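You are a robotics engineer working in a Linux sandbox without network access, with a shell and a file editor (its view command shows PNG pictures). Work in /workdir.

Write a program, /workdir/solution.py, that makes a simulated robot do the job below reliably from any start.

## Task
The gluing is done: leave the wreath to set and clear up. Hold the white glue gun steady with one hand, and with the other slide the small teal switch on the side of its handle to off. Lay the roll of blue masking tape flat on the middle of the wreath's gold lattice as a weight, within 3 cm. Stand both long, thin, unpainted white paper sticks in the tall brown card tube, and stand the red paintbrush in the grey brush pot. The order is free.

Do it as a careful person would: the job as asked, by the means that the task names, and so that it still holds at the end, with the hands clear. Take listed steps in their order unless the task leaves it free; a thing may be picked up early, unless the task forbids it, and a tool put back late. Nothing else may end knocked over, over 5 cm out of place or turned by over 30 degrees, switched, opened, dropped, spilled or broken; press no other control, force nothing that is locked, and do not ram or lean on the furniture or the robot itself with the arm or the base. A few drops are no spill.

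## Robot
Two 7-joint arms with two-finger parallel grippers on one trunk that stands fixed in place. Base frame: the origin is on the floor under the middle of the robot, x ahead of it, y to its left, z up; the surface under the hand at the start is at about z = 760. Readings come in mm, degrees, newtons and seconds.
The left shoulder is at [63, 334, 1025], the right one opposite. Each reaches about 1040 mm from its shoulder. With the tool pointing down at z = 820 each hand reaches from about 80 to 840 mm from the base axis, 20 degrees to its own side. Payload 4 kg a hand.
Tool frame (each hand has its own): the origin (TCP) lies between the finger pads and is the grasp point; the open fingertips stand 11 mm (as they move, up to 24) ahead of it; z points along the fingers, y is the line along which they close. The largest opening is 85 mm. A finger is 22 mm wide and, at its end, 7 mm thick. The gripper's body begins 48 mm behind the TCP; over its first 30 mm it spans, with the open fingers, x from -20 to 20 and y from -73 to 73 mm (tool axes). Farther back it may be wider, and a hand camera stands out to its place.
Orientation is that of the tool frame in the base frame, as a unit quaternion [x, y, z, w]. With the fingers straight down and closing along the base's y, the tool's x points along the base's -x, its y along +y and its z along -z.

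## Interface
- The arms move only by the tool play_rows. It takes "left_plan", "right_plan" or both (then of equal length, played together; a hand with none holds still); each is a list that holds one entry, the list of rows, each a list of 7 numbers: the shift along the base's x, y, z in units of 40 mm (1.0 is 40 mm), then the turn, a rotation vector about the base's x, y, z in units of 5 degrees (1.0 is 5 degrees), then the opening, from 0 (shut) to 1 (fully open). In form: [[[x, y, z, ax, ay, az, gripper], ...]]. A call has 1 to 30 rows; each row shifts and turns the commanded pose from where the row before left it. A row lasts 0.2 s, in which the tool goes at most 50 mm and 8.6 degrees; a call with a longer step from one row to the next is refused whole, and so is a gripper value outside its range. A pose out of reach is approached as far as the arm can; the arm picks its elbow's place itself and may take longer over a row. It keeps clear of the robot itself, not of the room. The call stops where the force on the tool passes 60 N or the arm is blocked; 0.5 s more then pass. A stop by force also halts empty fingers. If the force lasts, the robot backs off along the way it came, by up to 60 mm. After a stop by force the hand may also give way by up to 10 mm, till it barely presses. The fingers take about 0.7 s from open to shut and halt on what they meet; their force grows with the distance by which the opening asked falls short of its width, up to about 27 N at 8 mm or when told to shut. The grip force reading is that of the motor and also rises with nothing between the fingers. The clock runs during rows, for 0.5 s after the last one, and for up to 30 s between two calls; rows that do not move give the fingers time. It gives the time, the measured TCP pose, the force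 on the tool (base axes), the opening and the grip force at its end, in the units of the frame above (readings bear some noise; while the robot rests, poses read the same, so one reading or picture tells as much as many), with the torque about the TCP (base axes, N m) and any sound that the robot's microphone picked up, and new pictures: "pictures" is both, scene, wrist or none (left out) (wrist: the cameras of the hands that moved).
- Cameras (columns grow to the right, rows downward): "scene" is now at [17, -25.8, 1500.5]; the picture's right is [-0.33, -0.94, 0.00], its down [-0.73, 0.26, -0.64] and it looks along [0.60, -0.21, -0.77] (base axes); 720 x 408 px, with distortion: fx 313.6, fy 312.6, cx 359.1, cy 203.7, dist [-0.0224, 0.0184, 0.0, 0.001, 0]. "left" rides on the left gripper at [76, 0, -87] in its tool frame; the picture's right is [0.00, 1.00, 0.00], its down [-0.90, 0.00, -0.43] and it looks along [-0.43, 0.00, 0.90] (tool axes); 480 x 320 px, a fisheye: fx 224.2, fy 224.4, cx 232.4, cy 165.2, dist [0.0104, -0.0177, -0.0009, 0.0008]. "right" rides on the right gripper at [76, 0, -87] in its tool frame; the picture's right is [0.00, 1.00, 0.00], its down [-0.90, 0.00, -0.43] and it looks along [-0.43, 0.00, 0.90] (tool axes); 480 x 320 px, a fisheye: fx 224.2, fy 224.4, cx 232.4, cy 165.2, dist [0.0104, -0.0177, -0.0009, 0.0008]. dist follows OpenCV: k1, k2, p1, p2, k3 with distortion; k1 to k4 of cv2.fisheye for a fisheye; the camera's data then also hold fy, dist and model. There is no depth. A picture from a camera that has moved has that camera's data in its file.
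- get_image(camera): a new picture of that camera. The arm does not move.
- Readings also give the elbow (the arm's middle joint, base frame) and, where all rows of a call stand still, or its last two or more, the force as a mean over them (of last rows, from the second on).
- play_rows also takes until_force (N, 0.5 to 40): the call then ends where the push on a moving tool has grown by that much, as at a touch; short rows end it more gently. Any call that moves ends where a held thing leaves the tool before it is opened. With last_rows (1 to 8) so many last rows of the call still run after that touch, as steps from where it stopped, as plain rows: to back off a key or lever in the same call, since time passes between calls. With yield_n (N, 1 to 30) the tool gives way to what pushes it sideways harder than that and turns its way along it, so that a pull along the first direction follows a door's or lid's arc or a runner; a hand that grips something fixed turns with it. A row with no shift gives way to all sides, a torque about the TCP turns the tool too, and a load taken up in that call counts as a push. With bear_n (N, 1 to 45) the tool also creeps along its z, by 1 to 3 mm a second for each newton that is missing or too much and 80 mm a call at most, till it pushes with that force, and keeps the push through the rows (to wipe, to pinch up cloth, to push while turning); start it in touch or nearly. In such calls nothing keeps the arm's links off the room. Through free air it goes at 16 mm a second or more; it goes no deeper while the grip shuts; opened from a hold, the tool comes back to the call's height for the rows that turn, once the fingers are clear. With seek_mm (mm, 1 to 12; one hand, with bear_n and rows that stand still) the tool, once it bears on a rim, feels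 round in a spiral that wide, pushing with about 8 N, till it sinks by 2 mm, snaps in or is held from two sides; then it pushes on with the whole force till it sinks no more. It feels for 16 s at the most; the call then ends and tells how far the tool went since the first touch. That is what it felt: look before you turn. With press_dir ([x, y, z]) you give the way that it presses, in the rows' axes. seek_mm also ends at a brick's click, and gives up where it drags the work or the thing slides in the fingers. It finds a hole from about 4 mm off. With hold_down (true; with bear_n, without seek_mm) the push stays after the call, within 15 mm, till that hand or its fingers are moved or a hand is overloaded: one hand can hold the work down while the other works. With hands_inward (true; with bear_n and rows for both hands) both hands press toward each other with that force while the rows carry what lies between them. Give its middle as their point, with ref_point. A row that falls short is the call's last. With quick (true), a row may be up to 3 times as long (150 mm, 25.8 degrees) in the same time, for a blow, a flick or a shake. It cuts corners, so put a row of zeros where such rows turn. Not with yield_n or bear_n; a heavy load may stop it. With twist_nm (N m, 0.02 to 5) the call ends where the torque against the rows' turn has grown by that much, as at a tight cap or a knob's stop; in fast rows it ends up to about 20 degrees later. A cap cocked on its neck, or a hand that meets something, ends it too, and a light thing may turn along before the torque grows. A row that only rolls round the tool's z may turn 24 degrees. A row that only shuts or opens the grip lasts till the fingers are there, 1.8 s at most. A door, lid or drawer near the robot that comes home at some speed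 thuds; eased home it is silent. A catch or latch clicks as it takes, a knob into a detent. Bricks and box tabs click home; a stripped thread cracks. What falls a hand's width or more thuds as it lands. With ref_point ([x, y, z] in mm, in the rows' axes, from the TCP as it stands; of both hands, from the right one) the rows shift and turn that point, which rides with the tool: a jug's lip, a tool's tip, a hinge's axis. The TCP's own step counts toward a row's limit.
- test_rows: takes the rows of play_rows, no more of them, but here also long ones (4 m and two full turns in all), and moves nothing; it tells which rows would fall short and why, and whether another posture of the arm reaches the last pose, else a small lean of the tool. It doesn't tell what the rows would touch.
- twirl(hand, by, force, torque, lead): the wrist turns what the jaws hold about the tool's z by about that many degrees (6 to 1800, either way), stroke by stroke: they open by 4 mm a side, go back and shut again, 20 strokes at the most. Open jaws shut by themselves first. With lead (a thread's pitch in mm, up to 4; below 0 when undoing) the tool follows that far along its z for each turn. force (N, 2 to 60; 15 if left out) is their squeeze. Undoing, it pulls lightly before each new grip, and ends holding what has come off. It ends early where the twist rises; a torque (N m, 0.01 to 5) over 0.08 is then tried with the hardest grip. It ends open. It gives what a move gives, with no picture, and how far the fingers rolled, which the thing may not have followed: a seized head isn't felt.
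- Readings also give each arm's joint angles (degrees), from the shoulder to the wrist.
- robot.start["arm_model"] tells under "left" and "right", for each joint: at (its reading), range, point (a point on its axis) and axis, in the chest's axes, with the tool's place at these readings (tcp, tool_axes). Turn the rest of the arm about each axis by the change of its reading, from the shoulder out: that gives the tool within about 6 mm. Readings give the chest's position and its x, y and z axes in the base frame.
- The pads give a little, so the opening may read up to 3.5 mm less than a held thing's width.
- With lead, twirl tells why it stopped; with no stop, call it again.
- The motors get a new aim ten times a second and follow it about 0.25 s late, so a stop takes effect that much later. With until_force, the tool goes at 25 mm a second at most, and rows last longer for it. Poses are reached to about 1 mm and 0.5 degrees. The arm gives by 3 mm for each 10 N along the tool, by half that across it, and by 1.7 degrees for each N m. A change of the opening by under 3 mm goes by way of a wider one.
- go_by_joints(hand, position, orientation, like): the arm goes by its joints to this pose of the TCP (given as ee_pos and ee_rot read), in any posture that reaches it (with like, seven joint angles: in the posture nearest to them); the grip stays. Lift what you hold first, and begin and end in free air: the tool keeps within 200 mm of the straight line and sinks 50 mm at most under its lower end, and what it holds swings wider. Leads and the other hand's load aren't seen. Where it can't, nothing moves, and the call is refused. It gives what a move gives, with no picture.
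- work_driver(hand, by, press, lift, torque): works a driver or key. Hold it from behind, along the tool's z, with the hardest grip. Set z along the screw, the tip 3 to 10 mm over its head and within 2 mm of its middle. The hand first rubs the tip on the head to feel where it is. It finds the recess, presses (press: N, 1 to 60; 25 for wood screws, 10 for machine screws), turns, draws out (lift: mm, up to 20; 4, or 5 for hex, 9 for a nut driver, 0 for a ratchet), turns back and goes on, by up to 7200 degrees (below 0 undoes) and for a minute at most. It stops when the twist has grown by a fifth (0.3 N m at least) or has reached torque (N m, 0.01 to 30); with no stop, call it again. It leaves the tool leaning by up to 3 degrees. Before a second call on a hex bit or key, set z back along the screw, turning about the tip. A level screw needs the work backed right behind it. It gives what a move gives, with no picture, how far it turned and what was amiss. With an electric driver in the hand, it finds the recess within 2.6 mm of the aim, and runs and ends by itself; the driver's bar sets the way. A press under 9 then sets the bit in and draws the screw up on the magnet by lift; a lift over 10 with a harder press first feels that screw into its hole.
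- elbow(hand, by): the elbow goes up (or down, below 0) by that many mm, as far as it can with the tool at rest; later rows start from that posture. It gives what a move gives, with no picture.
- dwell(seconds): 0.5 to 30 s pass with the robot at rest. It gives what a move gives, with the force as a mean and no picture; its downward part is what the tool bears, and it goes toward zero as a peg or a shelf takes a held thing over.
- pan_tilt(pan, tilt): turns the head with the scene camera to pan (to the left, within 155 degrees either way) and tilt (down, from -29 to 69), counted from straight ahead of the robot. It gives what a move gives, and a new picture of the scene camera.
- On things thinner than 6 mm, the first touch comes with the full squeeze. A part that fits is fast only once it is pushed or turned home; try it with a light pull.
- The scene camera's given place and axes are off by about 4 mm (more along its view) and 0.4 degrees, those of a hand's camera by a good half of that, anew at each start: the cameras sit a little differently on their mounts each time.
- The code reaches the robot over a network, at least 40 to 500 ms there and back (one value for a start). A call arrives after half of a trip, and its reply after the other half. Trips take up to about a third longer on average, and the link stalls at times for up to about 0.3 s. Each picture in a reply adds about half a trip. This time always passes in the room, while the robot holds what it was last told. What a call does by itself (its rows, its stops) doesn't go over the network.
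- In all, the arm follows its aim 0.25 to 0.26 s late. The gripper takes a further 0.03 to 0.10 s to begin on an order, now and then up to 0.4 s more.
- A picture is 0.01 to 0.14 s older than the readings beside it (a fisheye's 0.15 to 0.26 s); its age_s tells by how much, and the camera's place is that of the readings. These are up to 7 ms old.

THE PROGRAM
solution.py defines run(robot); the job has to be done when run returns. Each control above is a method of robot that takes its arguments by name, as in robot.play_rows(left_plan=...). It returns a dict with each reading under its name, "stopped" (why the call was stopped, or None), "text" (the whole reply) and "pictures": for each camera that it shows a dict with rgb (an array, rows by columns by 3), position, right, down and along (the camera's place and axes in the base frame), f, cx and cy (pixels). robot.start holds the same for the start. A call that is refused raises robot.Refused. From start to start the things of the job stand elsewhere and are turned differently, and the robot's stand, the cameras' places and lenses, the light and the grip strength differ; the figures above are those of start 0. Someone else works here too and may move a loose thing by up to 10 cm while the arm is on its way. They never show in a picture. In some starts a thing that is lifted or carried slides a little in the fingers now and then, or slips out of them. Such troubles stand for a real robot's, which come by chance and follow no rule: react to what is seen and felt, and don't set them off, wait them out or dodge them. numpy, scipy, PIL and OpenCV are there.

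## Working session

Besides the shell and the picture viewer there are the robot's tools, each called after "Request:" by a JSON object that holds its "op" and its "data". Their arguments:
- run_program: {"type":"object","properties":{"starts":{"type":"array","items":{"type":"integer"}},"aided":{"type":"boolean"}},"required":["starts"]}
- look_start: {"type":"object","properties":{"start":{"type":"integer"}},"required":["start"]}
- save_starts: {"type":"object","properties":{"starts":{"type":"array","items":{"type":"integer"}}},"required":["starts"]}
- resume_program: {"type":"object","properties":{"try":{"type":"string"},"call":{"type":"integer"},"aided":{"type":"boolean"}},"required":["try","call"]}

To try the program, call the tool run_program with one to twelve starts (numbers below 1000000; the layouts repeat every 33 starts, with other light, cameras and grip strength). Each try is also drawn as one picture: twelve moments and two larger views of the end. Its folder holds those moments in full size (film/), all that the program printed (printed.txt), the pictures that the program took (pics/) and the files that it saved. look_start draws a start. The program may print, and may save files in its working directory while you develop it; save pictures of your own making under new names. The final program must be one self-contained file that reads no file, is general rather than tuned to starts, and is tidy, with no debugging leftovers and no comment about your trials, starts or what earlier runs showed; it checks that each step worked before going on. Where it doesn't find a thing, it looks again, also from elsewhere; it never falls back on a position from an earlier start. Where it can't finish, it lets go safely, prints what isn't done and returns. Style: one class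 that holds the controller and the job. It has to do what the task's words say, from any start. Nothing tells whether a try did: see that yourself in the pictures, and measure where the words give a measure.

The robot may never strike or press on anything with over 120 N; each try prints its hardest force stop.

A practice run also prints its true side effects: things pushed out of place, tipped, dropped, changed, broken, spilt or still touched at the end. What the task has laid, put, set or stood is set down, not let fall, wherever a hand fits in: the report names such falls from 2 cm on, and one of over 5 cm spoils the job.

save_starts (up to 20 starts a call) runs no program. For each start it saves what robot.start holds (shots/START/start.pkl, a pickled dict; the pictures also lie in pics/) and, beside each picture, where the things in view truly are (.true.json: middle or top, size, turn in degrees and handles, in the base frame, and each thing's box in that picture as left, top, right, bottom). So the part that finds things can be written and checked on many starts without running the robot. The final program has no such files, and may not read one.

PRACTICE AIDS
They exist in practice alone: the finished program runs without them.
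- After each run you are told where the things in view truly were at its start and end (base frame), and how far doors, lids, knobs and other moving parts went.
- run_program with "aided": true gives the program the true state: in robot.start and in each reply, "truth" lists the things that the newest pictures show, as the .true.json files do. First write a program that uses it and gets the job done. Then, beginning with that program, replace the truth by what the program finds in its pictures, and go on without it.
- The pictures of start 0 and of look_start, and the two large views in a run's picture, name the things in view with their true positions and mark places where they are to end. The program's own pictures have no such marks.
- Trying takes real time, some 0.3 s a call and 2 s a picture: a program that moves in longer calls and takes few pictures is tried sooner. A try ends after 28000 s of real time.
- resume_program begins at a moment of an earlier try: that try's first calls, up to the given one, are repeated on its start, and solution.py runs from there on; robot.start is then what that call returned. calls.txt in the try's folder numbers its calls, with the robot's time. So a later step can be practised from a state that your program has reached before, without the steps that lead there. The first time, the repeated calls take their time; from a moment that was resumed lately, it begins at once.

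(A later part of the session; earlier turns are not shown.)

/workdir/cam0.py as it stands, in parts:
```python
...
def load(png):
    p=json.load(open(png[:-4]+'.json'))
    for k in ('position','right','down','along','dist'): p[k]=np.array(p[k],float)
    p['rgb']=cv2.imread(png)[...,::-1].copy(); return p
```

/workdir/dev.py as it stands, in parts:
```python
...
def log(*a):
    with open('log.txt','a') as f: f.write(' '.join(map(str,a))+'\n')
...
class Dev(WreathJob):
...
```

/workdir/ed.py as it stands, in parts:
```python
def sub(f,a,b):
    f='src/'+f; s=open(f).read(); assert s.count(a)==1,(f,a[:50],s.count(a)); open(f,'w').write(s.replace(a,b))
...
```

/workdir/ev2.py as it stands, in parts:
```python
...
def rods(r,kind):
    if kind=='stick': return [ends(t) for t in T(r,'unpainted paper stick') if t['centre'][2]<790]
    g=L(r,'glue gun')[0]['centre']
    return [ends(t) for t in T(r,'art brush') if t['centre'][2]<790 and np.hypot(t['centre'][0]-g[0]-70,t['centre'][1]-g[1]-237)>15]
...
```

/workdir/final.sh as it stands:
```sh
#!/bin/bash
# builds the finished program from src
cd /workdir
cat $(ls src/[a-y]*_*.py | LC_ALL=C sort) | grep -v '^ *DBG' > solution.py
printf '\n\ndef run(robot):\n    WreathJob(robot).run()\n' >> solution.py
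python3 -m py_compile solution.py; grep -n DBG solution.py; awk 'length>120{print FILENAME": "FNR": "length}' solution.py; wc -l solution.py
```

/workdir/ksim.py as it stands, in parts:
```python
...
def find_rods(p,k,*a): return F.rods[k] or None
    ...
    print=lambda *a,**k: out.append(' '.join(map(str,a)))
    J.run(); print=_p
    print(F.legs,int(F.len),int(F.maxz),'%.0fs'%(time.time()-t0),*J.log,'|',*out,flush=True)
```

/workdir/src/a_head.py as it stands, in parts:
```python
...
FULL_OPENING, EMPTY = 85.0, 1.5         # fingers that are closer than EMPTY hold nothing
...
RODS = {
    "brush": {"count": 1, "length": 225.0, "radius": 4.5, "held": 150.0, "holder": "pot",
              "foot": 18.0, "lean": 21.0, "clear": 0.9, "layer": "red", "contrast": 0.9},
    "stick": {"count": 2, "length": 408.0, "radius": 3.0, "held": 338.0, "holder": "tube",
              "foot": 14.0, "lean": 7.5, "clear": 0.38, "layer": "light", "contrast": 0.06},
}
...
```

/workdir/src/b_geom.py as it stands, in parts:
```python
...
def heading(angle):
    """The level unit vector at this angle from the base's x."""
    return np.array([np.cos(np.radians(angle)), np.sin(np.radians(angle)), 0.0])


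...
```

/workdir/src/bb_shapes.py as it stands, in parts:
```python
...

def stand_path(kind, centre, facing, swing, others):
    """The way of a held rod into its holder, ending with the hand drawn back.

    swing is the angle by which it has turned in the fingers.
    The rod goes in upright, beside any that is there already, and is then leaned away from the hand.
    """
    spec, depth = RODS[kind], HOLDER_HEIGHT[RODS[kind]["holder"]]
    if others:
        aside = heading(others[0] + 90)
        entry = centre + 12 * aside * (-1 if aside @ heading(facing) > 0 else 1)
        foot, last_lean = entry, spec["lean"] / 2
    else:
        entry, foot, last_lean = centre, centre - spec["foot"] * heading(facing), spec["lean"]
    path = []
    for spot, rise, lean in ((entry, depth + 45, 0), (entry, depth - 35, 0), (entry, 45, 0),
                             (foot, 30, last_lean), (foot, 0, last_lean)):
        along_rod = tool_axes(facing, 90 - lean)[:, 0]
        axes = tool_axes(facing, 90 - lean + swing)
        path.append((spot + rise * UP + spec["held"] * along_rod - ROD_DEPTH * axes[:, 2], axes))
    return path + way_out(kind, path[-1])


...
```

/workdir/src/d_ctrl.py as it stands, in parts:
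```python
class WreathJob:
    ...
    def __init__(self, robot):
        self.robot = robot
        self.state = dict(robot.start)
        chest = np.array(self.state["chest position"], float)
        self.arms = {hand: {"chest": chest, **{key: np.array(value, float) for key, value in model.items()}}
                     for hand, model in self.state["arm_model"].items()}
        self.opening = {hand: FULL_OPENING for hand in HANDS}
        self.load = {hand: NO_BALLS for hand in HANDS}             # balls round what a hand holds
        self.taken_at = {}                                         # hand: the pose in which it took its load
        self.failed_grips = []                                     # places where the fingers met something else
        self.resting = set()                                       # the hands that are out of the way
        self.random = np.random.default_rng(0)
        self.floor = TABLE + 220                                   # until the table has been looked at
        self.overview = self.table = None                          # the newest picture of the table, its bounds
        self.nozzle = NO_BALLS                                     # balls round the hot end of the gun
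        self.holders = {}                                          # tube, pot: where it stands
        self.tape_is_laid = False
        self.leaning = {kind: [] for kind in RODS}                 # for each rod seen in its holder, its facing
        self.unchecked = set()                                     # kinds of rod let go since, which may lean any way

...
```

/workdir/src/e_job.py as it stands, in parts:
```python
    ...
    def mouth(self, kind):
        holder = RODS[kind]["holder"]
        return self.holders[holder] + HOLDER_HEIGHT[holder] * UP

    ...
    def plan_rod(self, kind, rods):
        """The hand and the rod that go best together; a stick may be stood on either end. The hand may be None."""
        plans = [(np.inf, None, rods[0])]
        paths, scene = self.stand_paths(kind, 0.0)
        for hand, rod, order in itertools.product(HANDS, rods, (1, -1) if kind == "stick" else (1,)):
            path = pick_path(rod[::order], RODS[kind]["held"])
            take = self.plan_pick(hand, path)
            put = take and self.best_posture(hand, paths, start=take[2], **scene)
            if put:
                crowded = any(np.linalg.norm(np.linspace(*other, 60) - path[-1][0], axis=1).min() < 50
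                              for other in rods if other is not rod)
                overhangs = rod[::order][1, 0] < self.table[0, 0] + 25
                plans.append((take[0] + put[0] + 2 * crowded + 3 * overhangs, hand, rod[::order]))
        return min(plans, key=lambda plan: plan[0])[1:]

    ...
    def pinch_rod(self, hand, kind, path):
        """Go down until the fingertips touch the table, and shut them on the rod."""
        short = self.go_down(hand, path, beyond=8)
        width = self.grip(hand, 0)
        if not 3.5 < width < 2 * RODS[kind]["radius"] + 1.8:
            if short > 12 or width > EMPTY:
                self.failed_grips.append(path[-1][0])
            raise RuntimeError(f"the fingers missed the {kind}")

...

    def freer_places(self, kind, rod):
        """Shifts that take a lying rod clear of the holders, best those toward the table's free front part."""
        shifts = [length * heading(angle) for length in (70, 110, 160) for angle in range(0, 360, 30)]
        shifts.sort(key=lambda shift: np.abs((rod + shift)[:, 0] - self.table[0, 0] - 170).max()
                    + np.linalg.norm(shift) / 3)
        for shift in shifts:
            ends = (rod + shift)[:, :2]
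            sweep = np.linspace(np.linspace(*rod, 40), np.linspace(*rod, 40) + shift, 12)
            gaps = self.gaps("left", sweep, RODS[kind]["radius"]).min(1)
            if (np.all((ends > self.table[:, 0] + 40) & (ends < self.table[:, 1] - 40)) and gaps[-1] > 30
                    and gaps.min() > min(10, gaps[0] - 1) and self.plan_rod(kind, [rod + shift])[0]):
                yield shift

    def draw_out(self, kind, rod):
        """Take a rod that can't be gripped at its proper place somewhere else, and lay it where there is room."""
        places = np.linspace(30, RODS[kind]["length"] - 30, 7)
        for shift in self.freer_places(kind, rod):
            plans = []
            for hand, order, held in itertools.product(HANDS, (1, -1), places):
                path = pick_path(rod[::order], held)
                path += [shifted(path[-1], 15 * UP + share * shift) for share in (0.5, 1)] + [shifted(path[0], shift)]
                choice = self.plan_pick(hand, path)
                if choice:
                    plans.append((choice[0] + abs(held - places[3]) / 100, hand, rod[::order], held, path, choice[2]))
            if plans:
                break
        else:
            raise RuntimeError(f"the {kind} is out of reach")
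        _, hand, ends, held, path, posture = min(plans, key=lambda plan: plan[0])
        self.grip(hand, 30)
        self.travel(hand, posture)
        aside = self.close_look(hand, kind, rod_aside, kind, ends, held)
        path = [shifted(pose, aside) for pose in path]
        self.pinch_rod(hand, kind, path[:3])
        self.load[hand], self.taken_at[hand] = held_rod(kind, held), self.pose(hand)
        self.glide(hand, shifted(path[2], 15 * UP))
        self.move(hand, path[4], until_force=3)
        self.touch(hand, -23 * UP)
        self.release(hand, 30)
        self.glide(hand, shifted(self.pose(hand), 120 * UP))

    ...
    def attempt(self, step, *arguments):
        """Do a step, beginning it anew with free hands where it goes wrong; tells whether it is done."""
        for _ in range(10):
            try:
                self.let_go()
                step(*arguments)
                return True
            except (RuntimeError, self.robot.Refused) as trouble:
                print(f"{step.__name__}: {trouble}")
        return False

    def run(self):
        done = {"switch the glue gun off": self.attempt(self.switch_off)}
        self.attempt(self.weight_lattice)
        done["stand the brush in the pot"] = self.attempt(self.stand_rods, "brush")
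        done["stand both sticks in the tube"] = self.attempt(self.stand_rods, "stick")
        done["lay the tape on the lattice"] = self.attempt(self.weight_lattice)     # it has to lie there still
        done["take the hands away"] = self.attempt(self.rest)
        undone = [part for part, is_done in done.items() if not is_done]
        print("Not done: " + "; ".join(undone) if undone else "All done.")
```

```bash
cd /workdir && for s in 95 97 98; do echo == $s; grep -n -A48 "INJECT draw_out brush" runs/023_start$s/log.txt | grep -v "go_b" | cut -c1-170; done
```

```text
== 95
97:INJECT draw_out brush
98-#95 t=188.8 play r [419.8, -619.8, 1269.7] F[0.0, -0.2, -0.2] w29.5 g0.0 
101-  ? 18 hand rod_aside brush [2,0,0] q 0.72
102-#100 t=196.4 play r [589.7, -180.7, 903.2] F[-0.8, -0.4, -0.2] w29.5 g0.0 
103-#101 t=201.3 play r [589.2, -180.3, 800.2] F[1.0, 0.5, 0.2] w29.5 g0.0 {'until_force': 3}
104-#102 t=203.5 play r [590.3, -181.0, 783.6] F[0.0, 0.0, -0.4] w29.5 g0.2 {'until_force': 2.0} touch
105-#103 t=204.4 play r [589.1, -180.9, 785.0] F[-0.3, 1.1, -0.1] w29.5 g0.1 
106-#104 t=206.1 play r [589.2, -181.0, 785.0] F[-1.0, -0.1, 0.4] w8.5 g42.7 
107-#105 t=207.0 play r [590.3, -180.0, 798.9] F[-0.2, 0.3, 0.4] w8.5 g43.0 
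108-#106 t=212.1 play r [479.1, -183.4, 797.1] F[-0.4, -0.3, 0.3] w8.5 g43.0 {'until_force': 3}
109-#107 t=214.1 play r [479.4, -182.1, 784.4] F[-0.2, -0.5, 0.1] w8.5 g43.0 {'until_force': 2.0} touch
110-#108 t=215.6 play r [480.4, -182.2, 784.5] F[-0.4, -0.3, 0.7] w30.2 g0.1 
111-#109 t=217.1 play r [480.4, -183.1, 905.4] F[-0.6, -0.2, -0.2] w30.2 g0.0 
114-  ? 19 head find_table  [[300,1100],[-820,750]] q
115-  ? 19 head find_holder tube [329,-354,760] q 0.91
116-  ? 19 head find_holder pot [379,316,760] q 0.90
117-  ? 19 head find_rods brush [[473,-290],[485,-66]] q 1.10
118-#114 t=228.3 play r [420.1, -620.0, 1270.2] F[0.3, 0.5, 0.3] w30.2 g0.1 
121-  ? 20 hand follow_rod brush [[474,-292],[486,-67]] q 1.47
122-#119 t=236.5 play r [482.2, -142.0, 904.3] F[0.6, 0.2, -0.1] w30.2 g0.0 
123-#120 t=241.3 play r [481.7, -141.8, 799.1] F[0.7, 0.0, -0.6] w30.2 g0.0 {'until_force': 3}
124-#121 t=243.1 play r [481.7, -141.6, 788.9] F[0.4, 0.8, 0.8] w30.2 g0.1 {'until_force': 2.0} touch
125-#122 t=244.0 play r [481.4, -141.7, 789.8] F[-0.4, -0.6, -0.5] w30.2 g0.0 
126-#123 t=245.8 play r [482.5, -141.4, 792.9] F[0.4, -0.2, 4.9] w0.0 g35.0 
127-PRINT stand_rods: the fingers missed the brush
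128-#124 t=247.1 play r [481.6, -141.2, 830.7] F[0.2, 0.1, -0.2] w0.0 g34.4 
129-#125 t=248.4 play r [481.5, -141.2, 914.5] F[-0.6, 0.2, -0.4] w0.0 g34.8 
132-  ? 21 head find_table  [[300,1100],[-820,750]] q
133-  ? 21 head find_holder tube [329,-354,760] q 0.91
134-  ? 21 head find_holder pot [379,316,760] q 0.91
135-  ? 21 head find_rods brush [[473,-290],[485,-66]] q 1.14
136-#130 t=260.1 play r [420.1, -619.8, 1269.4] F[-0.7, 1.0, -0.2] w30.0 g0.0 
139-  ? 22 hand follow_rod brush [[474,-292],[486,-67]] q 1.48
140-#135 t=268.2 play r [481.3, -141.3, 903.9] F[0.6, 0.0, 0.0] w30.0 g0.0 
141-#136 t=273.1 play r [483.1, -142.7, 799.6] F[0.2, -0.6, 0.0] w30.0 g0.1 {'until_force': 3}
142-#137 t=274.8 play r [483.4, -142.0, 789.0] F[0.6, 0.2, 0.7] w30.0 g0.1 {'until_force': 2.0} touch
143-#138 t=275.7 play r [483.2, -141.7, 790.0] F[-0.7, -0.1, -0.4] w30.0 g0.1 
144-#139 t=277.5 play r [484.2, -141.5, 792.7] F[-0.5, 0.1, 4.5] w0.0 g33.1 
145-PRINT stand_rods: the fingers missed the brush
== 97
74:INJECT draw_out brush
75-#74 t=145.5 play r [419.8, -620.0, 1270.0] F[-0.4, -0.6, 0.0] w30.5 g0.0 
78-  ? 15 hand rod_aside brush [-1,0,0] q 0.76
79-#79 t=153.8 play r [541.2, 77.6, 904.0] F[-0.7, 0.1, -0.2] w30.5 g0.1 
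80-#80 t=159.4 play r [539.5, 77.9, 799.0] F[-0.1, 0.3, -0.1] w30.5 g0.0 {'until_force': 3}
81-#81 t=161.6 play r [538.6, 77.9, 783.8] F[0.3, 0.6, 0.8] w30.5 g0.1 {'until_force': 2.0} touch
82-#82 t=162.5 play r [539.9, 78.1, 784.7] F[0.1, -0.3, 1.0] w30.5 g0.2 
83-#83 t=164.2 play r [539.1, 78.0, 785.3] F[-0.3, 0.3, 0.3] w8.0 g23.1 
84-#84 t=165.1 play r [540.6, 77.4, 797.5] F[-0.5, -0.1, -1.4] w8.0 g23.8 
85-#85 t=168.8 play r [470.3, 77.2, 800.2] F[0.3, 0.3, 0.7] w8.0 g24.2 {'until_force': 3}
86-#86 t=170.6 play r [471.3, 77.8, 789.6] F[0.0, 0.4, 0.5] w8.0 g23.4 {'until_force': 2.0} touch
87-#87 t=172.3 play r [470.2, 76.8, 789.8] F[-0.4, 0.4, -1.2] w30.2 g0.1 
88-#88 t=174.6 play r [471.0, 77.7, 908.5] F[0.1, 0.3, 0.2] w29.4 g0.1 
91-  ? 16 head find_table  [[306,1100],[-820,744]] q
92-  ? 16 head find_holder tube [427,-335,760] q 0.86
93-  ? 16 head find_holder pot [425,398,760] q 0.92
94-  ? 16 head find_rods brush [[483,190],[459,-33]] q 1.21
95-#93 t=186.7 play l [420.0, 620.4, 1269.9] F[-0.3, 0.3, 0.3] w29.7 g0.0 
98-  ? 17 hand follow_rod brush [[482,180],[451,-42]] q 1.50
99-#98 t=196.0 play l [461.1, 31.0, 903.7] F[-0.3, 0.0, -0.1] w29.7 g0.0 
100-#99 t=200.9 play l [461.3, 31.9, 798.3] F[0.2, 0.4, -0.2] w29.7 g0.1 {'until_force': 3}
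101-#100 t=202.7 play l [461.7, 31.3, 789.0] F[-0.1, 0.8, 0.4] w30.2 g0.1 {'until_force': 2.0} touch
102-#101 t=203.6 play l [461.5, 31.5, 790.1] F[0.9, -0.8, -0.4] w29.5 g0.1 
103-#102 t=205.3 play l [462.2, 31.0, 792.6] F[0.4, 0.6, 3.8] w0.0 g19.1 
104-PRINT stand_rods: the fingers missed the brush
105-#103 t=206.6 play l [461.3, 32.1, 829.8] F[-0.3, -0.5, -0.8] w0.0 g19.1 
106-#104 t=208.1 play l [461.8, 31.3, 915.6] F[0.6, 0.1, 0.0] w0.0 g19.7 
109-  ? 18 head find_table  [[306,1100],[-820,744]] q
110-  ? 18 head find_holder tube [429,-336,760] q 0.86
111-  ? 18 head find_holder pot [425,398,760] q 0.92
112-  ? 18 head find_rods brush [[486,190],[462,-34]] q 1.28
113-#109 t=220.8 play l [420.1, 619.9, 1269.8] F[0.1, 0.6, -0.3] w29.8 g0.0 
116-  ? 19 hand follow_rod brush [[480,181],[456,-43]] q 1.49
117-#114 t=228.8 play l [464.1, 31.7, 903.9] F[0.9, 0.6, -0.2] w29.8 g0.1 
118-#115 t=233.8 play l [464.0, 31.1, 798.6] F[-0.4, -0.3, -0.2] w29.8 g0.0 {'until_force': 3}
119-#116 t=235.5 play l [464.9, 30.2, 789.0] F[-1.0, 0.7, 0.0] w29.8 g0.1 {'until_force': 2.0} touch
120-#117 t=236.4 play l [464.7, 31.4, 790.1] F[0.3, -0.6, -0.7] w29.8 g0.0 
121-#118 t=238.1 play l [464.8, 30.0, 792.8] F[-0.3, 0.1, 4.7] w0.0 g19.6 
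122-PRINT stand_rods: the fingers missed the brush
== 98
74:INJECT draw_out brush
75-#74 t=137.4 play r [420.0, -619.9, 1270.5] F[-0.6, -0.8, -0.2] w29.9 g0.0 
78-  ? 15 hand rod_aside brush [-8,-1,0] q 0.75
79-#79 t=144.4 play r [499.9, -193.3, 903.5] F[0.2, -0.6, 0.7] w29.9 g0.1 
80-#80 t=149.1 play r [500.5, -193.8, 797.5] F[-0.4, -0.1, 0.2] w29.9 g0.1 {'until_force': 3}
81-#81 t=151.1 play r [500.2, -194.9, 783.8] F[-0.9, -0.9, -0.1] w29.9 g0.1 {'until_force': 2.0} touch
82-#82 t=151.9 play r [500.3, -194.8, 784.8] F[0.0, 0.4, -0.2] w29.9 g0.0 
83-#83 t=153.5 play r [500.3, -194.8, 784.9] F[0.2, 0.4, -0.6] w8.4 g29.2 
84-#84 t=154.3 play r [498.8, -195.2, 798.4] F[0.6, -0.1, -0.3] w8.4 g28.8 
85-#85 t=157.7 play r [430.8, -194.4, 799.4] F[-0.8, 0.8, 0.4] w8.4 g28.9 {'until_force': 3}
86-#86 t=159.6 play r [430.7, -193.7, 784.5] F[0.3, -0.5, -0.2] w8.4 g28.5 {'until_force': 2.0} touch
87-#87 t=161.2 play r [430.7, -193.7, 784.5] F[0.0, -0.6, -0.4] w30.0 g0.1 
88-#88 t=162.6 play r [430.0, -194.0, 903.0] F[-0.3, 0.2, -0.8] w30.0 g0.0 
91-  ? 16 head find_table  [[256,1100],[-820,746]] q
92-  ? 16 head find_holder tube [376,-558,760] q 0.92
93-  ? 16 head find_holder pot [341,264,760] q 0.94
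94-  ? 16 head find_rods brush [[424,-83],[459,-306]] q 1.04
95-#93 t=174.0 play l [420.0, 619.7, 1270.1] F[0.1, 1.2, 0.1] w30.3 g0.1 
99-  ? 17 hand follow_rod brush [[416,-89],[451,-311]] q 1.46
100-#99 t=184.1 play l [439.9, -237.0, 904.1] F[-0.2, 0.1, -0.6] w30.3 g0.1 
101-#100 t=188.9 play l [439.8, -237.9, 799.9] F[0.9, -0.8, -0.6] w30.3 g0.1 {'until_force': 3}
102-#101 t=191.0 play l [439.1, -236.9, 783.6] F[-0.1, 0.2, 0.7] w30.3 g0.1 {'until_force': 2.0} touch
103-#102 t=191.7 play l [439.0, -237.0, 784.6] F[0.0, 0.1, -0.6] w30.3 g0.0 
104-#103 t=193.3 play l [439.1, -237.1, 784.7] F[0.6, -0.2, -0.1] w0.0 g23.0 
105-PRINT stand_rods: the fingers missed the brush
106-#104 t=194.5 play l [438.6, -237.3, 824.5] F[-0.6, -0.1, 0.4] w0.0 g23.2 
107-#105 t=195.7 play l [437.7, -238.2, 910.5] F[0.5, -0.4, 0.0] w0.0 g23.0 
110-  ? 18 head find_table  [[256,1100],[-820,746]] q
111-  ? 18 head find_holder tube [375,-558,760] q 0.91
112-  ? 18 head find_holder pot [342,264,760] q 0.94
113-  ? 18 head find_rods brush [[473,-131],[576,-332]] q 0.96
114-#110 t=207.4 play r [419.7, -620.2, 1270.2] F[0.1, 0.5, -0.5] w30.0 g0.1 
117-  ? 19 hand follow_rod brush [[471,-129],[562,-334]] q 1.48
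118-#115 t=215.3 play r [531.0, -265.5, 903.5] F[-0.1, 0.0, -0.6] w30.0 g0.1 
119-#116 t=220.1 play r [530.7, -267.1, 800.1] F[0.5, -1.5, 1.1] w30.0 g0.0 {'until_force': 3}
120-#117 t=222.2 play r [531.9, -265.7, 783.6] F[-0.5, 0.7, 0.2] w30.0 g0.0 {'until_force': 2.0} touch
121-#118 t=223.0 play r [532.8, -265.7, 784.5] F[-0.3, 0.1, -0.4] w30.0 g0.0 
122-#119 t=224.6 play r [532.9, -265.7, 784.6] F[-0.1, 0.5, -0.1] w9.0 g28.4 
```

```bash
cd /workdir && grep -n -A200 "INJECT draw_out stick" runs/023_start95/log.txt | grep -E "\?|PRINT|touch| w[0-9]\.[0-9] " | cut -c1-150 | head -50; grep -n -B6 "INJECT draw_out stick" runs/023_start95/log.txt | cut -c1-150; cat movers.py
```

```text
299-  ? 40 hand rod_aside stick [1,0,0] q 0.82
302-#278 t=556.6 play r [378.3, -38.3, 783.7] F[0.4, -0.1, 1.2] w29.8 g0.0 {'until_force': 2.0} touch
304-#280 t=559.1 play r [377.1, -38.4, 784.8] F[-0.4, 0.4, -0.3] w5.3 g40.6 
305-#281 t=560.1 play r [377.8, -38.6, 798.7] F[-0.5, 0.8, -0.1] w5.3 g40.0 
306-#282 t=565.1 play r [472.2, -95.7, 799.8] F[0.4, -0.2, 0.3] w5.3 g40.8 {'until_force': 3}
307-#283 t=566.8 play r [474.0, -93.9, 792.1] F[0.6, 0.2, 0.5] w5.3 g40.7 {'until_force': 2.0} touch
312-  ? 41 head find_table  [[300,1100],[-820,750]] q
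313-  ? 41 head find_holder tube [329,-354,760] q 0.92
314-  ? 41 head find_holder pot [379,316,760] q 0.90
315-  ? 41 head find_rods stick [[539,-227],[374,146]] & [[534,-261],[472,142]] q 0.77 0.60
319-  ? 42 hand follow_rod stick [[526,-262],[478,143]] q 0.58
322-#297 t=599.0 play r [486.9, 73.6, 783.7] F[-0.3, -0.8, 1.0] w29.8 g0.1 {'until_force': 2.0} touch
324-#299 t=601.6 play r [487.0, 73.7, 784.6] F[0.2, 0.1, 0.4] w5.8 g40.4 
325-#300 t=603.7 play r [485.8, 73.1, 902.3] F[-0.2, 0.2, 0.5] w5.8 g40.5 
326-  ? 43 hand held_top  71.0 q
327-#303 t=607.5 go_b r [557.8, -44.7, 951.2] F[-0.3, 0.5, -0.3] w5.8 g40.6  dq=0.4 dp=0.2 J[10, 42, -23, 67, 0, 72, 56]
328-#304 t=610.4 go_b r [602.7, -176.3, 1025.3] F[0.6, 0.1, -0.2] w5.8 g40.0  dq=0.9 dp=0.4 J[-17, 40, -34, 68, -10, 74, 66]
329-#305 t=612.5 go_b r [607.6, -318.1, 1115.1] F[-0.6, 0.7, -0.8] w5.8 g40.9  dq=1.2 dp=0.6 J[-44, 37, -44, 68, -20, 77, 76]
330-#306 t=614.6 go_b r [564.2, -453.5, 1213.6] F[0.2, 0.6, -0.6] w5.8 g40.8  dq=0.6 dp=0.9 J[-72, 34, -56, 68, -28, 80, 84]
331-#307 t=616.3 go_b r [493.2, -465.5, 1269.1] F[0.0, -0.2, 1.1] w5.8 g40.9  dq=0.4 dp=1.1 J[-90, 40, -70, 76, -39, 83, 87]
332-#308 t=618.1 go_b r [397.4, -482.2, 1351.4] F[-0.1, 0.8, -0.1] w5.8 g40.5  dq=0.4 dp=1.0 J[-109, 46, -84, 84, -49, 85, 89]
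333-#309 t=619.7 go_b r [324.1, -374.4, 1362.8] F[-0.1, 0.3, 0.0] w5.8 g40.8  dq=0.7 dp=0.3 J[-112, 39, -92, 90, -50, 96, 89]
334-#310 t=620.8 play r [323.3, -374.6, 1362.7] F[-0.5, -0.6, -0.6] w5.8 g41.3 {'until_force': 3}
335-  ? 44 head find_holder tube [332,-360,760] q 0.87
336-  ? 44 head held_swing stick -0.4 q 0.67
337-#313 t=626.8 play r [322.6, -374.6, 1283.2] F[0.4, -0.6, -0.1] w5.8 g40.7 {'until_force': 3}
338-  ? 45 head find_holder tube [334,-360,760] q 0.86
339-  ? 45 head held_swing stick -0.8 q 0.71
340-#316 t=635.6 play r [327.1, -375.2, 1144.5] F[0.1, 0.9, -0.5] w5.8 g40.4 {'until_force': 3}
341-#317 t=637.6 play r [330.9, -344.3, 1126.7] F[-0.1, 0.1, -0.7] w5.8 g40.4 {'until_force': 3}
342-#318 t=640.2 play r [329.4, -344.1, 1108.5] F[0.9, 0.3, 0.7] w5.8 g40.7 {'until_force': 2.0} touch
348-  ? 46 head find_table  [[300,1100],[-820,750]] q
349-  ? 46 head find_holder tube [329,-354,760] q 0.89
350-  ? 46 head find_holder pot [379,315,760] q 0.89
351-  ? 46 head find_rods stick [[514,-234],[374,150]] q 0.74
356-  ? 47 hand find_holder tube [332,-361,760] q 0.68
357-  ? 47 hand find_standing stick [332,-361,760] ; -279.0 q 0.68 0.83 13.00
365-  ? 48 hand follow_rod stick [[515,-233],[375,150]] q 0.64
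368-#343 t=694.2 play r [398.8, 83.4, 783.5] F[0.6, -0.4, 1.2] w30.0 g0.1 {'until_force': 2.0} touch
370-#345 t=696.8 play r [400.0, 84.9, 784.6] F[0.0, 0.2, 0.1] w6.0 g40.7 
371-#346 t=698.6 play r [400.3, 85.2, 900.1] F[-0.4, -0.1, -0.1] w6.0 g40.4 
372-  ? 49 hand held_top  72.0 q
373-#349 t=702.6 go_b r [490.3, -25.2, 951.7] F[-0.1, 0.0, 0.2] w6.0 g39.9  dq=0.7 dp=0.8 J[9, 39, -28, 76, -2, 69, 59]
374-#350 t=705.0 go_b r [555.4, -162.3, 1044.0] F[-0.7, -0.1, -0.3] w6.0 g40.4  dq=0.4 dp=0.4 J[-25, 38, -42, 74, -13, 74, 66]
375-#351 t=707.4 go_b r [566.1, -330.7, 1166.6] F[-0.6, 0.0, -0.5] w6.0 g40.6  dq=1.0 dp=0.5 J[-58, 38, -56, 72, -26, 80, 74]
376-#352 t=709.8 go_b r [490.1, -492.1, 1302.7] F[-0.6, -0.3, -0.1] w6.0 g40.5  dq=0.9 dp=0.3 J[-93, 37, -71, 70, -37, 84, 82]
377-#353 t=711.6 go_b r [315.3, -379.5, 1363.4] F[0.5, -0.4, 0.4] w6.0 g39.9  dq=1.2 dp=0.9 J[-114, 38, -90, 90, -52, 99, 90]
378-#354 t=712.5 play r [314.1, -378.6, 1363.2] F[-0.5, -0.2, 1.3] w6.0 g40.0 {'until_force': 3}
379-  ? 50 head find_holder tube [333,-360,760] q 0.85
380-  ? 50 head held_swing stick -0.9 q 0.73
289-#267 t=531.0 play r [493.1, -141.2, 914.3] F[-0.5, 0.1, -0.1] w0.0 g34.8 
290-#268 t=534.9 go_b r [419.9, -619.9, 1270.2] F[0.1, -0.7, -0.5] w0.0 g34.3  dq=3.7 dp=0.2 J[-21, 9, 21, 59, -2, 93, -4]
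291-  ? 39 head find_table  [[300,1100],[-820,750]] q
292-  ? 39 head find_holder tube [329,-354,760] q 0.92
293-  ? 39 head find_holder pot [379,316,760] q 0.90
294-  ? 39 head find_rods stick [[455,-227],[299,150]] & [[534,-261],[472,142]] q 0.69 0.69
295:INJECT draw_out stick
import pickle,glob,sys,numpy as np
n=0
for d in sorted(glob.glob(sys.argv[1])):
    prev={}; o=[]; n+=1
    for f in sorted(glob.glob(d+'/rec_*.pkl')):
        r=pickle.load(open(f,'rb'))
        if not r['truth']: continue
        cur={}
        for t in r['truth']:
            if t['name'] in('glue gun','masking tape','tall card tube','brush pot','art brush','unpainted paper stick','lattice'):
                cur.setdefault(t['name'],[]).append(np.array(t.get('centre',t.get('top')),float))
        for k,v in cur.items():
            seen=prev.setdefault(k,[])
            for c in v:
                if seen and c[2]<(900 if 'tube' in k else 812 if 'pot' in k else 790 if k in('glue gun','lattice') else 775):
                    dd=[np.linalg.norm(c-s) for s,_ in seen]; i=int(np.argmin(dd))
                    if 25<dd[i]<130 and not (f.endswith('001_find_table.pkl') or len(seen)<len(v)): o.append('%s %dmm calls %d-%d (%s)'%(k.split()[-1],dd[i],seen[i][1],r['call'],f.split('rec_')[1][4:-4]))
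            prev[k]=[(s,c0) for s,c0 in seen if min(np.linalg.norm(s-c) for c in v)>3]+[(c,r['call']) for c in v]
    if o: print(d[5:],*o,sep=' | ')
print(n,'runs')
```

```bash
cd /workdir && grep -n -B8 -A12 "PRINT stand_rods: the stick" runs/023_start95/log.txt | cut -c1-150; python3 movers.py 'runs/0[12]*' | cut -c1-200
```

```text
401-  ? 53 hand find_standing stick [333,-360,760] ; -285.5 & -273.5 q 0.68 0.94 24.00
402-#376 t=761.4 go_b r [388.8, -502.4, 1230.8] F[0.1, 0.0, -0.9] w85.3 g0.0  dq=1.7 dp=0.5 J[-102, 22, -99, 72, 17, 96, 1]
403-#377 t=764.1 go_b r [420.3, -620.6, 1270.2] F[-0.5, 0.2, 0.3] w85.3 g0.2  dq=2.6 dp=0.7 J[-75, 16, -59, 57, 22, 96, -20]
404-#378 t=765.9 play r [420.3, -620.6, 1269.6] F[0.7, -0.9, 0.1] w29.6 g0.1 
405-#379 t=769.2 go_b r [552.2, -519.7, 1094.4] F[0.4, 1.1, -0.5] w29.6 g0.1  dq=5.5 dp=0.8 J[-49, 30, -51, 69, 27, 82, -68]
406-#380 t=772.6 go_b r [583.5, -316.7, 903.9] F[0.0, 0.0, -0.9] w29.6 g0.0  dq=5.0 dp=0.9 J[-24, 45, -48, 81, 35, 69, -118]
407-  ? 54 hand follow_rod stick None q 0.33
408-  ? 55 hand follow_rod stick None q 0.35
409:PRINT stand_rods: the stick isn't where it was
410-#385 t=780.8 go_b r [550.1, -519.6, 1082.6] F[0.4, -0.1, -0.1] w29.6 g0.1  dq=2.0 dp=0.9 J[-40, 28, -36, 69, 21, 81, -64]
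411-#386 t=784.3 go_b r [420.2, -620.3, 1270.2] F[0.0, -0.4, -0.3] w29.6 g0.0  dq=0.9 dp=0.4 J[-58, 11, -28, 58, 10, 93, -12]
412-  ? 56 head find_table  [[300,1100],[-820,750]] q
413-  ? 56 head find_holder tube [329,-354,760] q 0.87
414-  ? 56 head find_holder pot [379,315,760] q 0.92
415-  ? 56 head find_rods stick None q
416-  ? 57 head find_table  [[300,1100],[-820,750]] q
417-  ? 57 head find_holder tube [329,-354,760] q 0.86
418-  ? 57 head find_holder pot [379,315,760] q 0.92
419-  ? 57 head find_wreath  [829,14,788] q 0.84
420-  ? 57 head find_tape  [840,7,788] q 0.67
421-PRINT Not done: stand the brush in the pot
010_start37 | stick 115mm calls 152-170 (find_table)
010_start40 | brush 81mm calls 79-90 (find_table)
010_start45 | brush 57mm calls 80-91 (find_table)
010_start46 | tape 31mm calls 74-81 (find_table)
011_start44 | brush 44mm calls 8-25 (find_table)
013_start60 | tape 62mm calls 59-66 (find_table)
013_start63 | brush 70mm calls 97-114 (find_table) | pot 97mm calls 207-212 (follow_rod_brush)
014_start65 | tape 76mm calls 53-58 (follow_tape)
014_start66 | tape 64mm calls 74-79 (follow_tape)
014_start67 | brush 88mm calls 127-138 (find_table)
014_start70 | brush 76mm calls 78-89 (find_table)
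014_start72 | stick 70mm calls 176-197 (find_table)
014_start74 | tape 56mm calls 53-58 (follow_tape)
014_start75 | tape 83mm calls 53-58 (follow_tape)
020_start84 | tape 82mm calls 54-59 (follow_tape)
020_start85 | tape 90mm calls 54-59 (follow_tape)
020_start88 | tape 62mm calls 53-59 (follow_tape)
020_start90 | tape 84mm calls 54-59 (follow_tape)
023_start95 | tape 90mm calls 56-62 (follow_tape) | brush 109mm calls 99-113 (find_table) | stick 48mm calls 166-289 (find_table)
023_start96 | brush 72mm calls 81-95 (find_table) | stick 70mm calls 142-156 (find_table)
023_start97 | brush 73mm calls 78-92 (find_table) | stick 74mm calls 257-271 (find_table)
023_start98 | brush 68mm calls 78-92 (find_table) | brush 37mm calls 78-109 (find_table) | stick 72mm calls 156-170 (find_table)
71 runs
```

```bash
cd /workdir && sed -n 388,401p runs/023_start95/log.txt | cut -c1-150; ls runs/023_start95 | grep rec_05; python3 - <<'E'
import pickle,cv2,numpy as np,glob
ims=[]
for n in (52,54):
    r=pickle.load(open(glob.glob('/workdir/runs/023_start95/rec_%03d*'%n)[0],'rb'))
    im=cv2.imdecode(r['picture']['rgb'],1)[:,:,::-1]
    ims.append(cv2.resize(im,(int(im.shape[1]*500/im.shape[0]),500)))
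cv2.imwrite('/workdir/v/fp95.png',np.hstack(ims))
E
```

```text
#364 t=734.1 play r [303.2, -425.6, 1134.3] F[-0.3, 0.4, -0.4] w24.1 g0.1 
#365 t=736.0 play r [305.1, -424.7, 1217.4] F[0.2, -0.8, 0.2] w24.1 g0.0 
#366 t=738.3 go_b r [413.1, -434.6, 1269.1] F[-0.5, 0.1, -0.2] w24.1 g0.1  dq=0.9 dp=0.6 J[-109, 31, -80, 86, -37, 86, 85]
#367 t=741.9 go_b r [420.1, -619.8, 1270.4] F[0.0, 0.6, -0.7] w24.1 g0.0  dq=2.1 dp=0.5 J[-79, 20, -53, 51, 6, 99, 32]
  ? 52 head find_table  [[300,1100],[-820,750]] q
  ? 52 head find_holder tube [329,-354,760] q 0.87
  ? 52 head find_holder pot [379,315,760] q 0.91
  ? 52 head find_rods stick [[583,-386],[583,22]] q 0.61
#370 t=750.2 play r [420.1, -619.8, 1270.2] F[0.3, -0.2, 0.1] w85.3 g0.0 
#371 t=753.3 go_b r [381.2, -501.0, 1242.8] F[0.5, -0.2, -0.5] w85.3 g0.1  dq=1.4 dp=0.6 J[-105, 23, -96, 69, 7, 97, 28]
#372 t=755.2 go_b r [343.3, -439.2, 1241.7] F[0.2, 0.5, -0.1] w85.3 g0.0  dq=1.2 dp=0.6 J[-117, 26, -118, 78, 10, 97, 24]
#373 t=757.1 go_b r [295.8, -382.3, 1235.2] F[0.3, -0.1, 0.0] w85.3 g0.1  dq=3.7 dp=0.4 J[-127, 30, -140, 88, 13, 96, 20]
  ? 53 hand find_holder tube [333,-360,760] q 0.68
  ? 53 hand find_standing stick [333,-360,760] ; -285.5 & -273.5 q 0.68 0.94 24.00
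rec_050_find_holder_tube.pkl
rec_051_find_holder_tube.pkl
rec_052_find_table.pkl
rec_053_find_holder_tube.pkl
rec_054_follow_rod_stick.pkl
rec_055_follow_rod_stick.pkl
rec_056_find_table.pkl
rec_057_find_table.pkl
```

View /workdir/v/fp95.png

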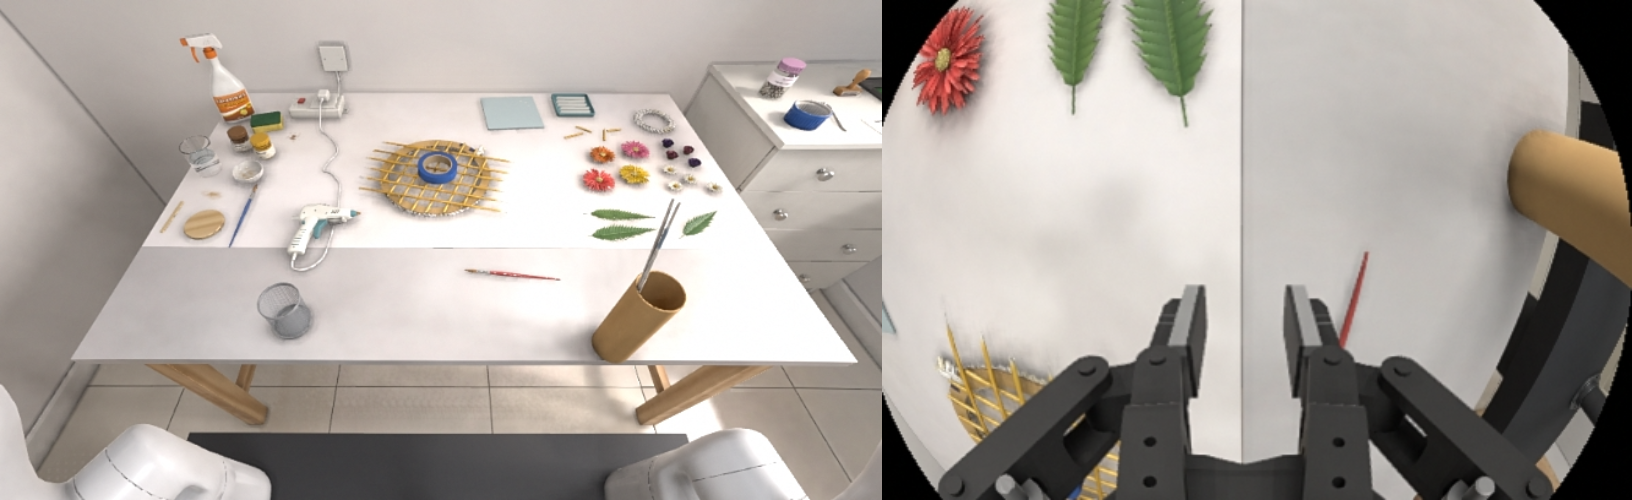

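```bash
cd /workdir && cp -r src src_v5 && python3 - <<'E'
from ed import *
sub('e_job.py','''        if not 3.5 < width < 2 * RODS[kind]["radius"] + 1.8:
            if short > 12 or width > EMPTY:
''','''        if not 3.5 < width < 2 * RODS[kind]["radius"] + 1.8:
            if short > 3.5 or width > EMPTY:                       # something else lies under or between them
''')
sub('e_job.py','''    def freer_places(self, kind, rod):
        """Shifts that take a lying rod clear of the holders, best those toward the table's free front part."""
        shifts = [length * heading(angle) for length in (70, 110, 160) for angle in range(0, 360, 30)]
        shifts.sort(key=lambda shift: np.abs((rod + shift)[:, 0] - self.table[0, 0] - 170).max()
                    + np.linalg.norm(shift) / 3)
''','''    def freer_places(self, kind, rod, others):
        """Shifts that take a lying rod clear of the holders, best to the table's front part and off the others."""
        shifts = [length * heading(angle) for length in (70, 110, 160) for angle in range(0, 360, 30)]
        shifts.sort(key=lambda shift: np.abs((rod + shift)[:, 0] - self.table[0, 0] - 170).max()
                    + np.linalg.norm(shift) / 3 + 100 * is_crowded(np.linspace(*rod, 20) + shift, others))
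''')
sub('e_job.py','''        for shift in self.freer_places(kind, rod):
''','''        others = [other for name in RODS for other in find_rods(self.overview, name, self.table, self.mouth(name)) or []
                  if name != kind or np.linalg.norm(other.mean(0) - rod.mean(0)) > 20]
        for shift in self.freer_places(kind, rod, others):
''')
sub('e_job.py','''                    plans.append((choice[0] + abs(held - places[3]) / 100, hand, rod[::order], held, path, choice[2]))
''','''                    cost = choice[0] + abs(held - places[3]) / 100 + 3 * is_crowded([path[2][0]], others)
                    plans.append((cost, hand, rod[::order], held, path, choice[2]))
''')
sub('e_job.py','''                crowded = any(np.linalg.norm(np.linspace(*other, 60) - path[-1][0], axis=1).min() < 50
                              for other in rods if other is not rod)
''','''                crowded = is_crowded([path[-1][0]], [other for other in rods if other is not rod])
''')
sub('bb_shapes.py','''def stand_path(''','''def is_crowded(spots, rods):
    """Whether one of these lying rods leaves the fingers little room at one of these spots."""
    return any(distance.cdist(np.asarray(spots)[:, :2], np.linspace(*rod, 60)[:, :2]).min() < 45 for rod in rods)


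def stand_path(''')
sub('e_job.py','''        for _ in range(10):
            try:
''','''        self.failed_grips = []
        for _ in range(10):
            try:
''')
sub('e_job.py','''        done["stand the brush in the pot"] = self.attempt(self.stand_rods, "brush")
        done["stand both sticks in the tube"] = self.attempt(self.stand_rods, "stick")
''','''        brush_stands = self.attempt(self.stand_rods, "brush")                       # a stick may lie in its way
        done["stand both sticks in the tube"] = self.attempt(self.stand_rods, "stick")
        done["stand the brush in the pot"] = brush_stands or self.attempt(self.stand_rods, "brush")
''')
E
cat > exp6.py <<'E'

class Faulty(Dev):
    done = set()
    blind = False
    def hover_over(self, kind, rods):
        if kind not in self.done:
            self.done.add(kind); log('INJECT draw_out', kind); self.blind = kind == 'brush'
            return None, rods[0]
        return Dev.hover_over(self, kind, rods)
    def freer_places(self, kind, rod, others):
        blind, self.blind = self.blind, False
        return Dev.freer_places(self, kind, rod, [] if blind else others)
def run(robot):
    Faulty(robot).run()
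E
./final.sh; sed 's/J.run(); print=_p/[J.attempt(J.stand_rods,k) or out.append("FAIL "+k) for k in ("stick","brush")]; print=_p/' ksim.py > ksim3.py
(for i in 0 1 2 3; do python3 ksim3.py $i 4 > /tmp/k$i.txt 2>&1 & done; wait; cat /tmp/k?.txt | sort -n | cut -c1-200 | awk '{printf "%s; ", $0}'); ./mk.sh exp6.py
```

```text
1405 solution.py
0 47 2195 1430 7s r r r |; 1 49 2356 1370 7s l l r |; 2 36 1941 1384 7s l l l |; 3 48 2171 1398 7s r r r |; 4 50 2327 1388 7s r r r |; 5 44 2302 1409 7s l l r |; 6 46 2362 1388 6s l l r |; 7 47 2146 1378 7s r r l |; 8 47 2265 1427 7s l l l |; 9 43 1889 1387 7s r r l |; 10 46 2191 1442 7s l l l |; 11 51 2145 1391 7s r r r |; 12 44 1928 1409 7s r r r |; 13 41 2178 1362 7s l l l |; 14 47 2074 1442 7s r r l |; 15 45 2142 1466 6s r r r |; 16 44 1839 1399 6s r r r |; 17 48 2286 1400 7s l l r |; 18 45 2251 1364 7s l l l |; 19 49 2183 1435 7s r r l |; 20 49 2352 1434 7s r r r |; 21 39 1910 1426 6s r r r |; 22 42 1857 1390 6s r r r |; 23 47 2394 1463 7s l l l |; 24 41 1869 1417 7s r r r |; 25 54 2160 1385 7s r r l |; 26 46 2095 1412 7s r r l |; 27 48 1996 1447 7s r r l |; 28 46 2304 1388 7s l l l |; 29 45 2467 1376 6s l l r |; 30 40 1855 1463 7s r r r |; 31 43 2105 1402 7s l l l |; 32 46 2297 1432 3s r r r |; 
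```

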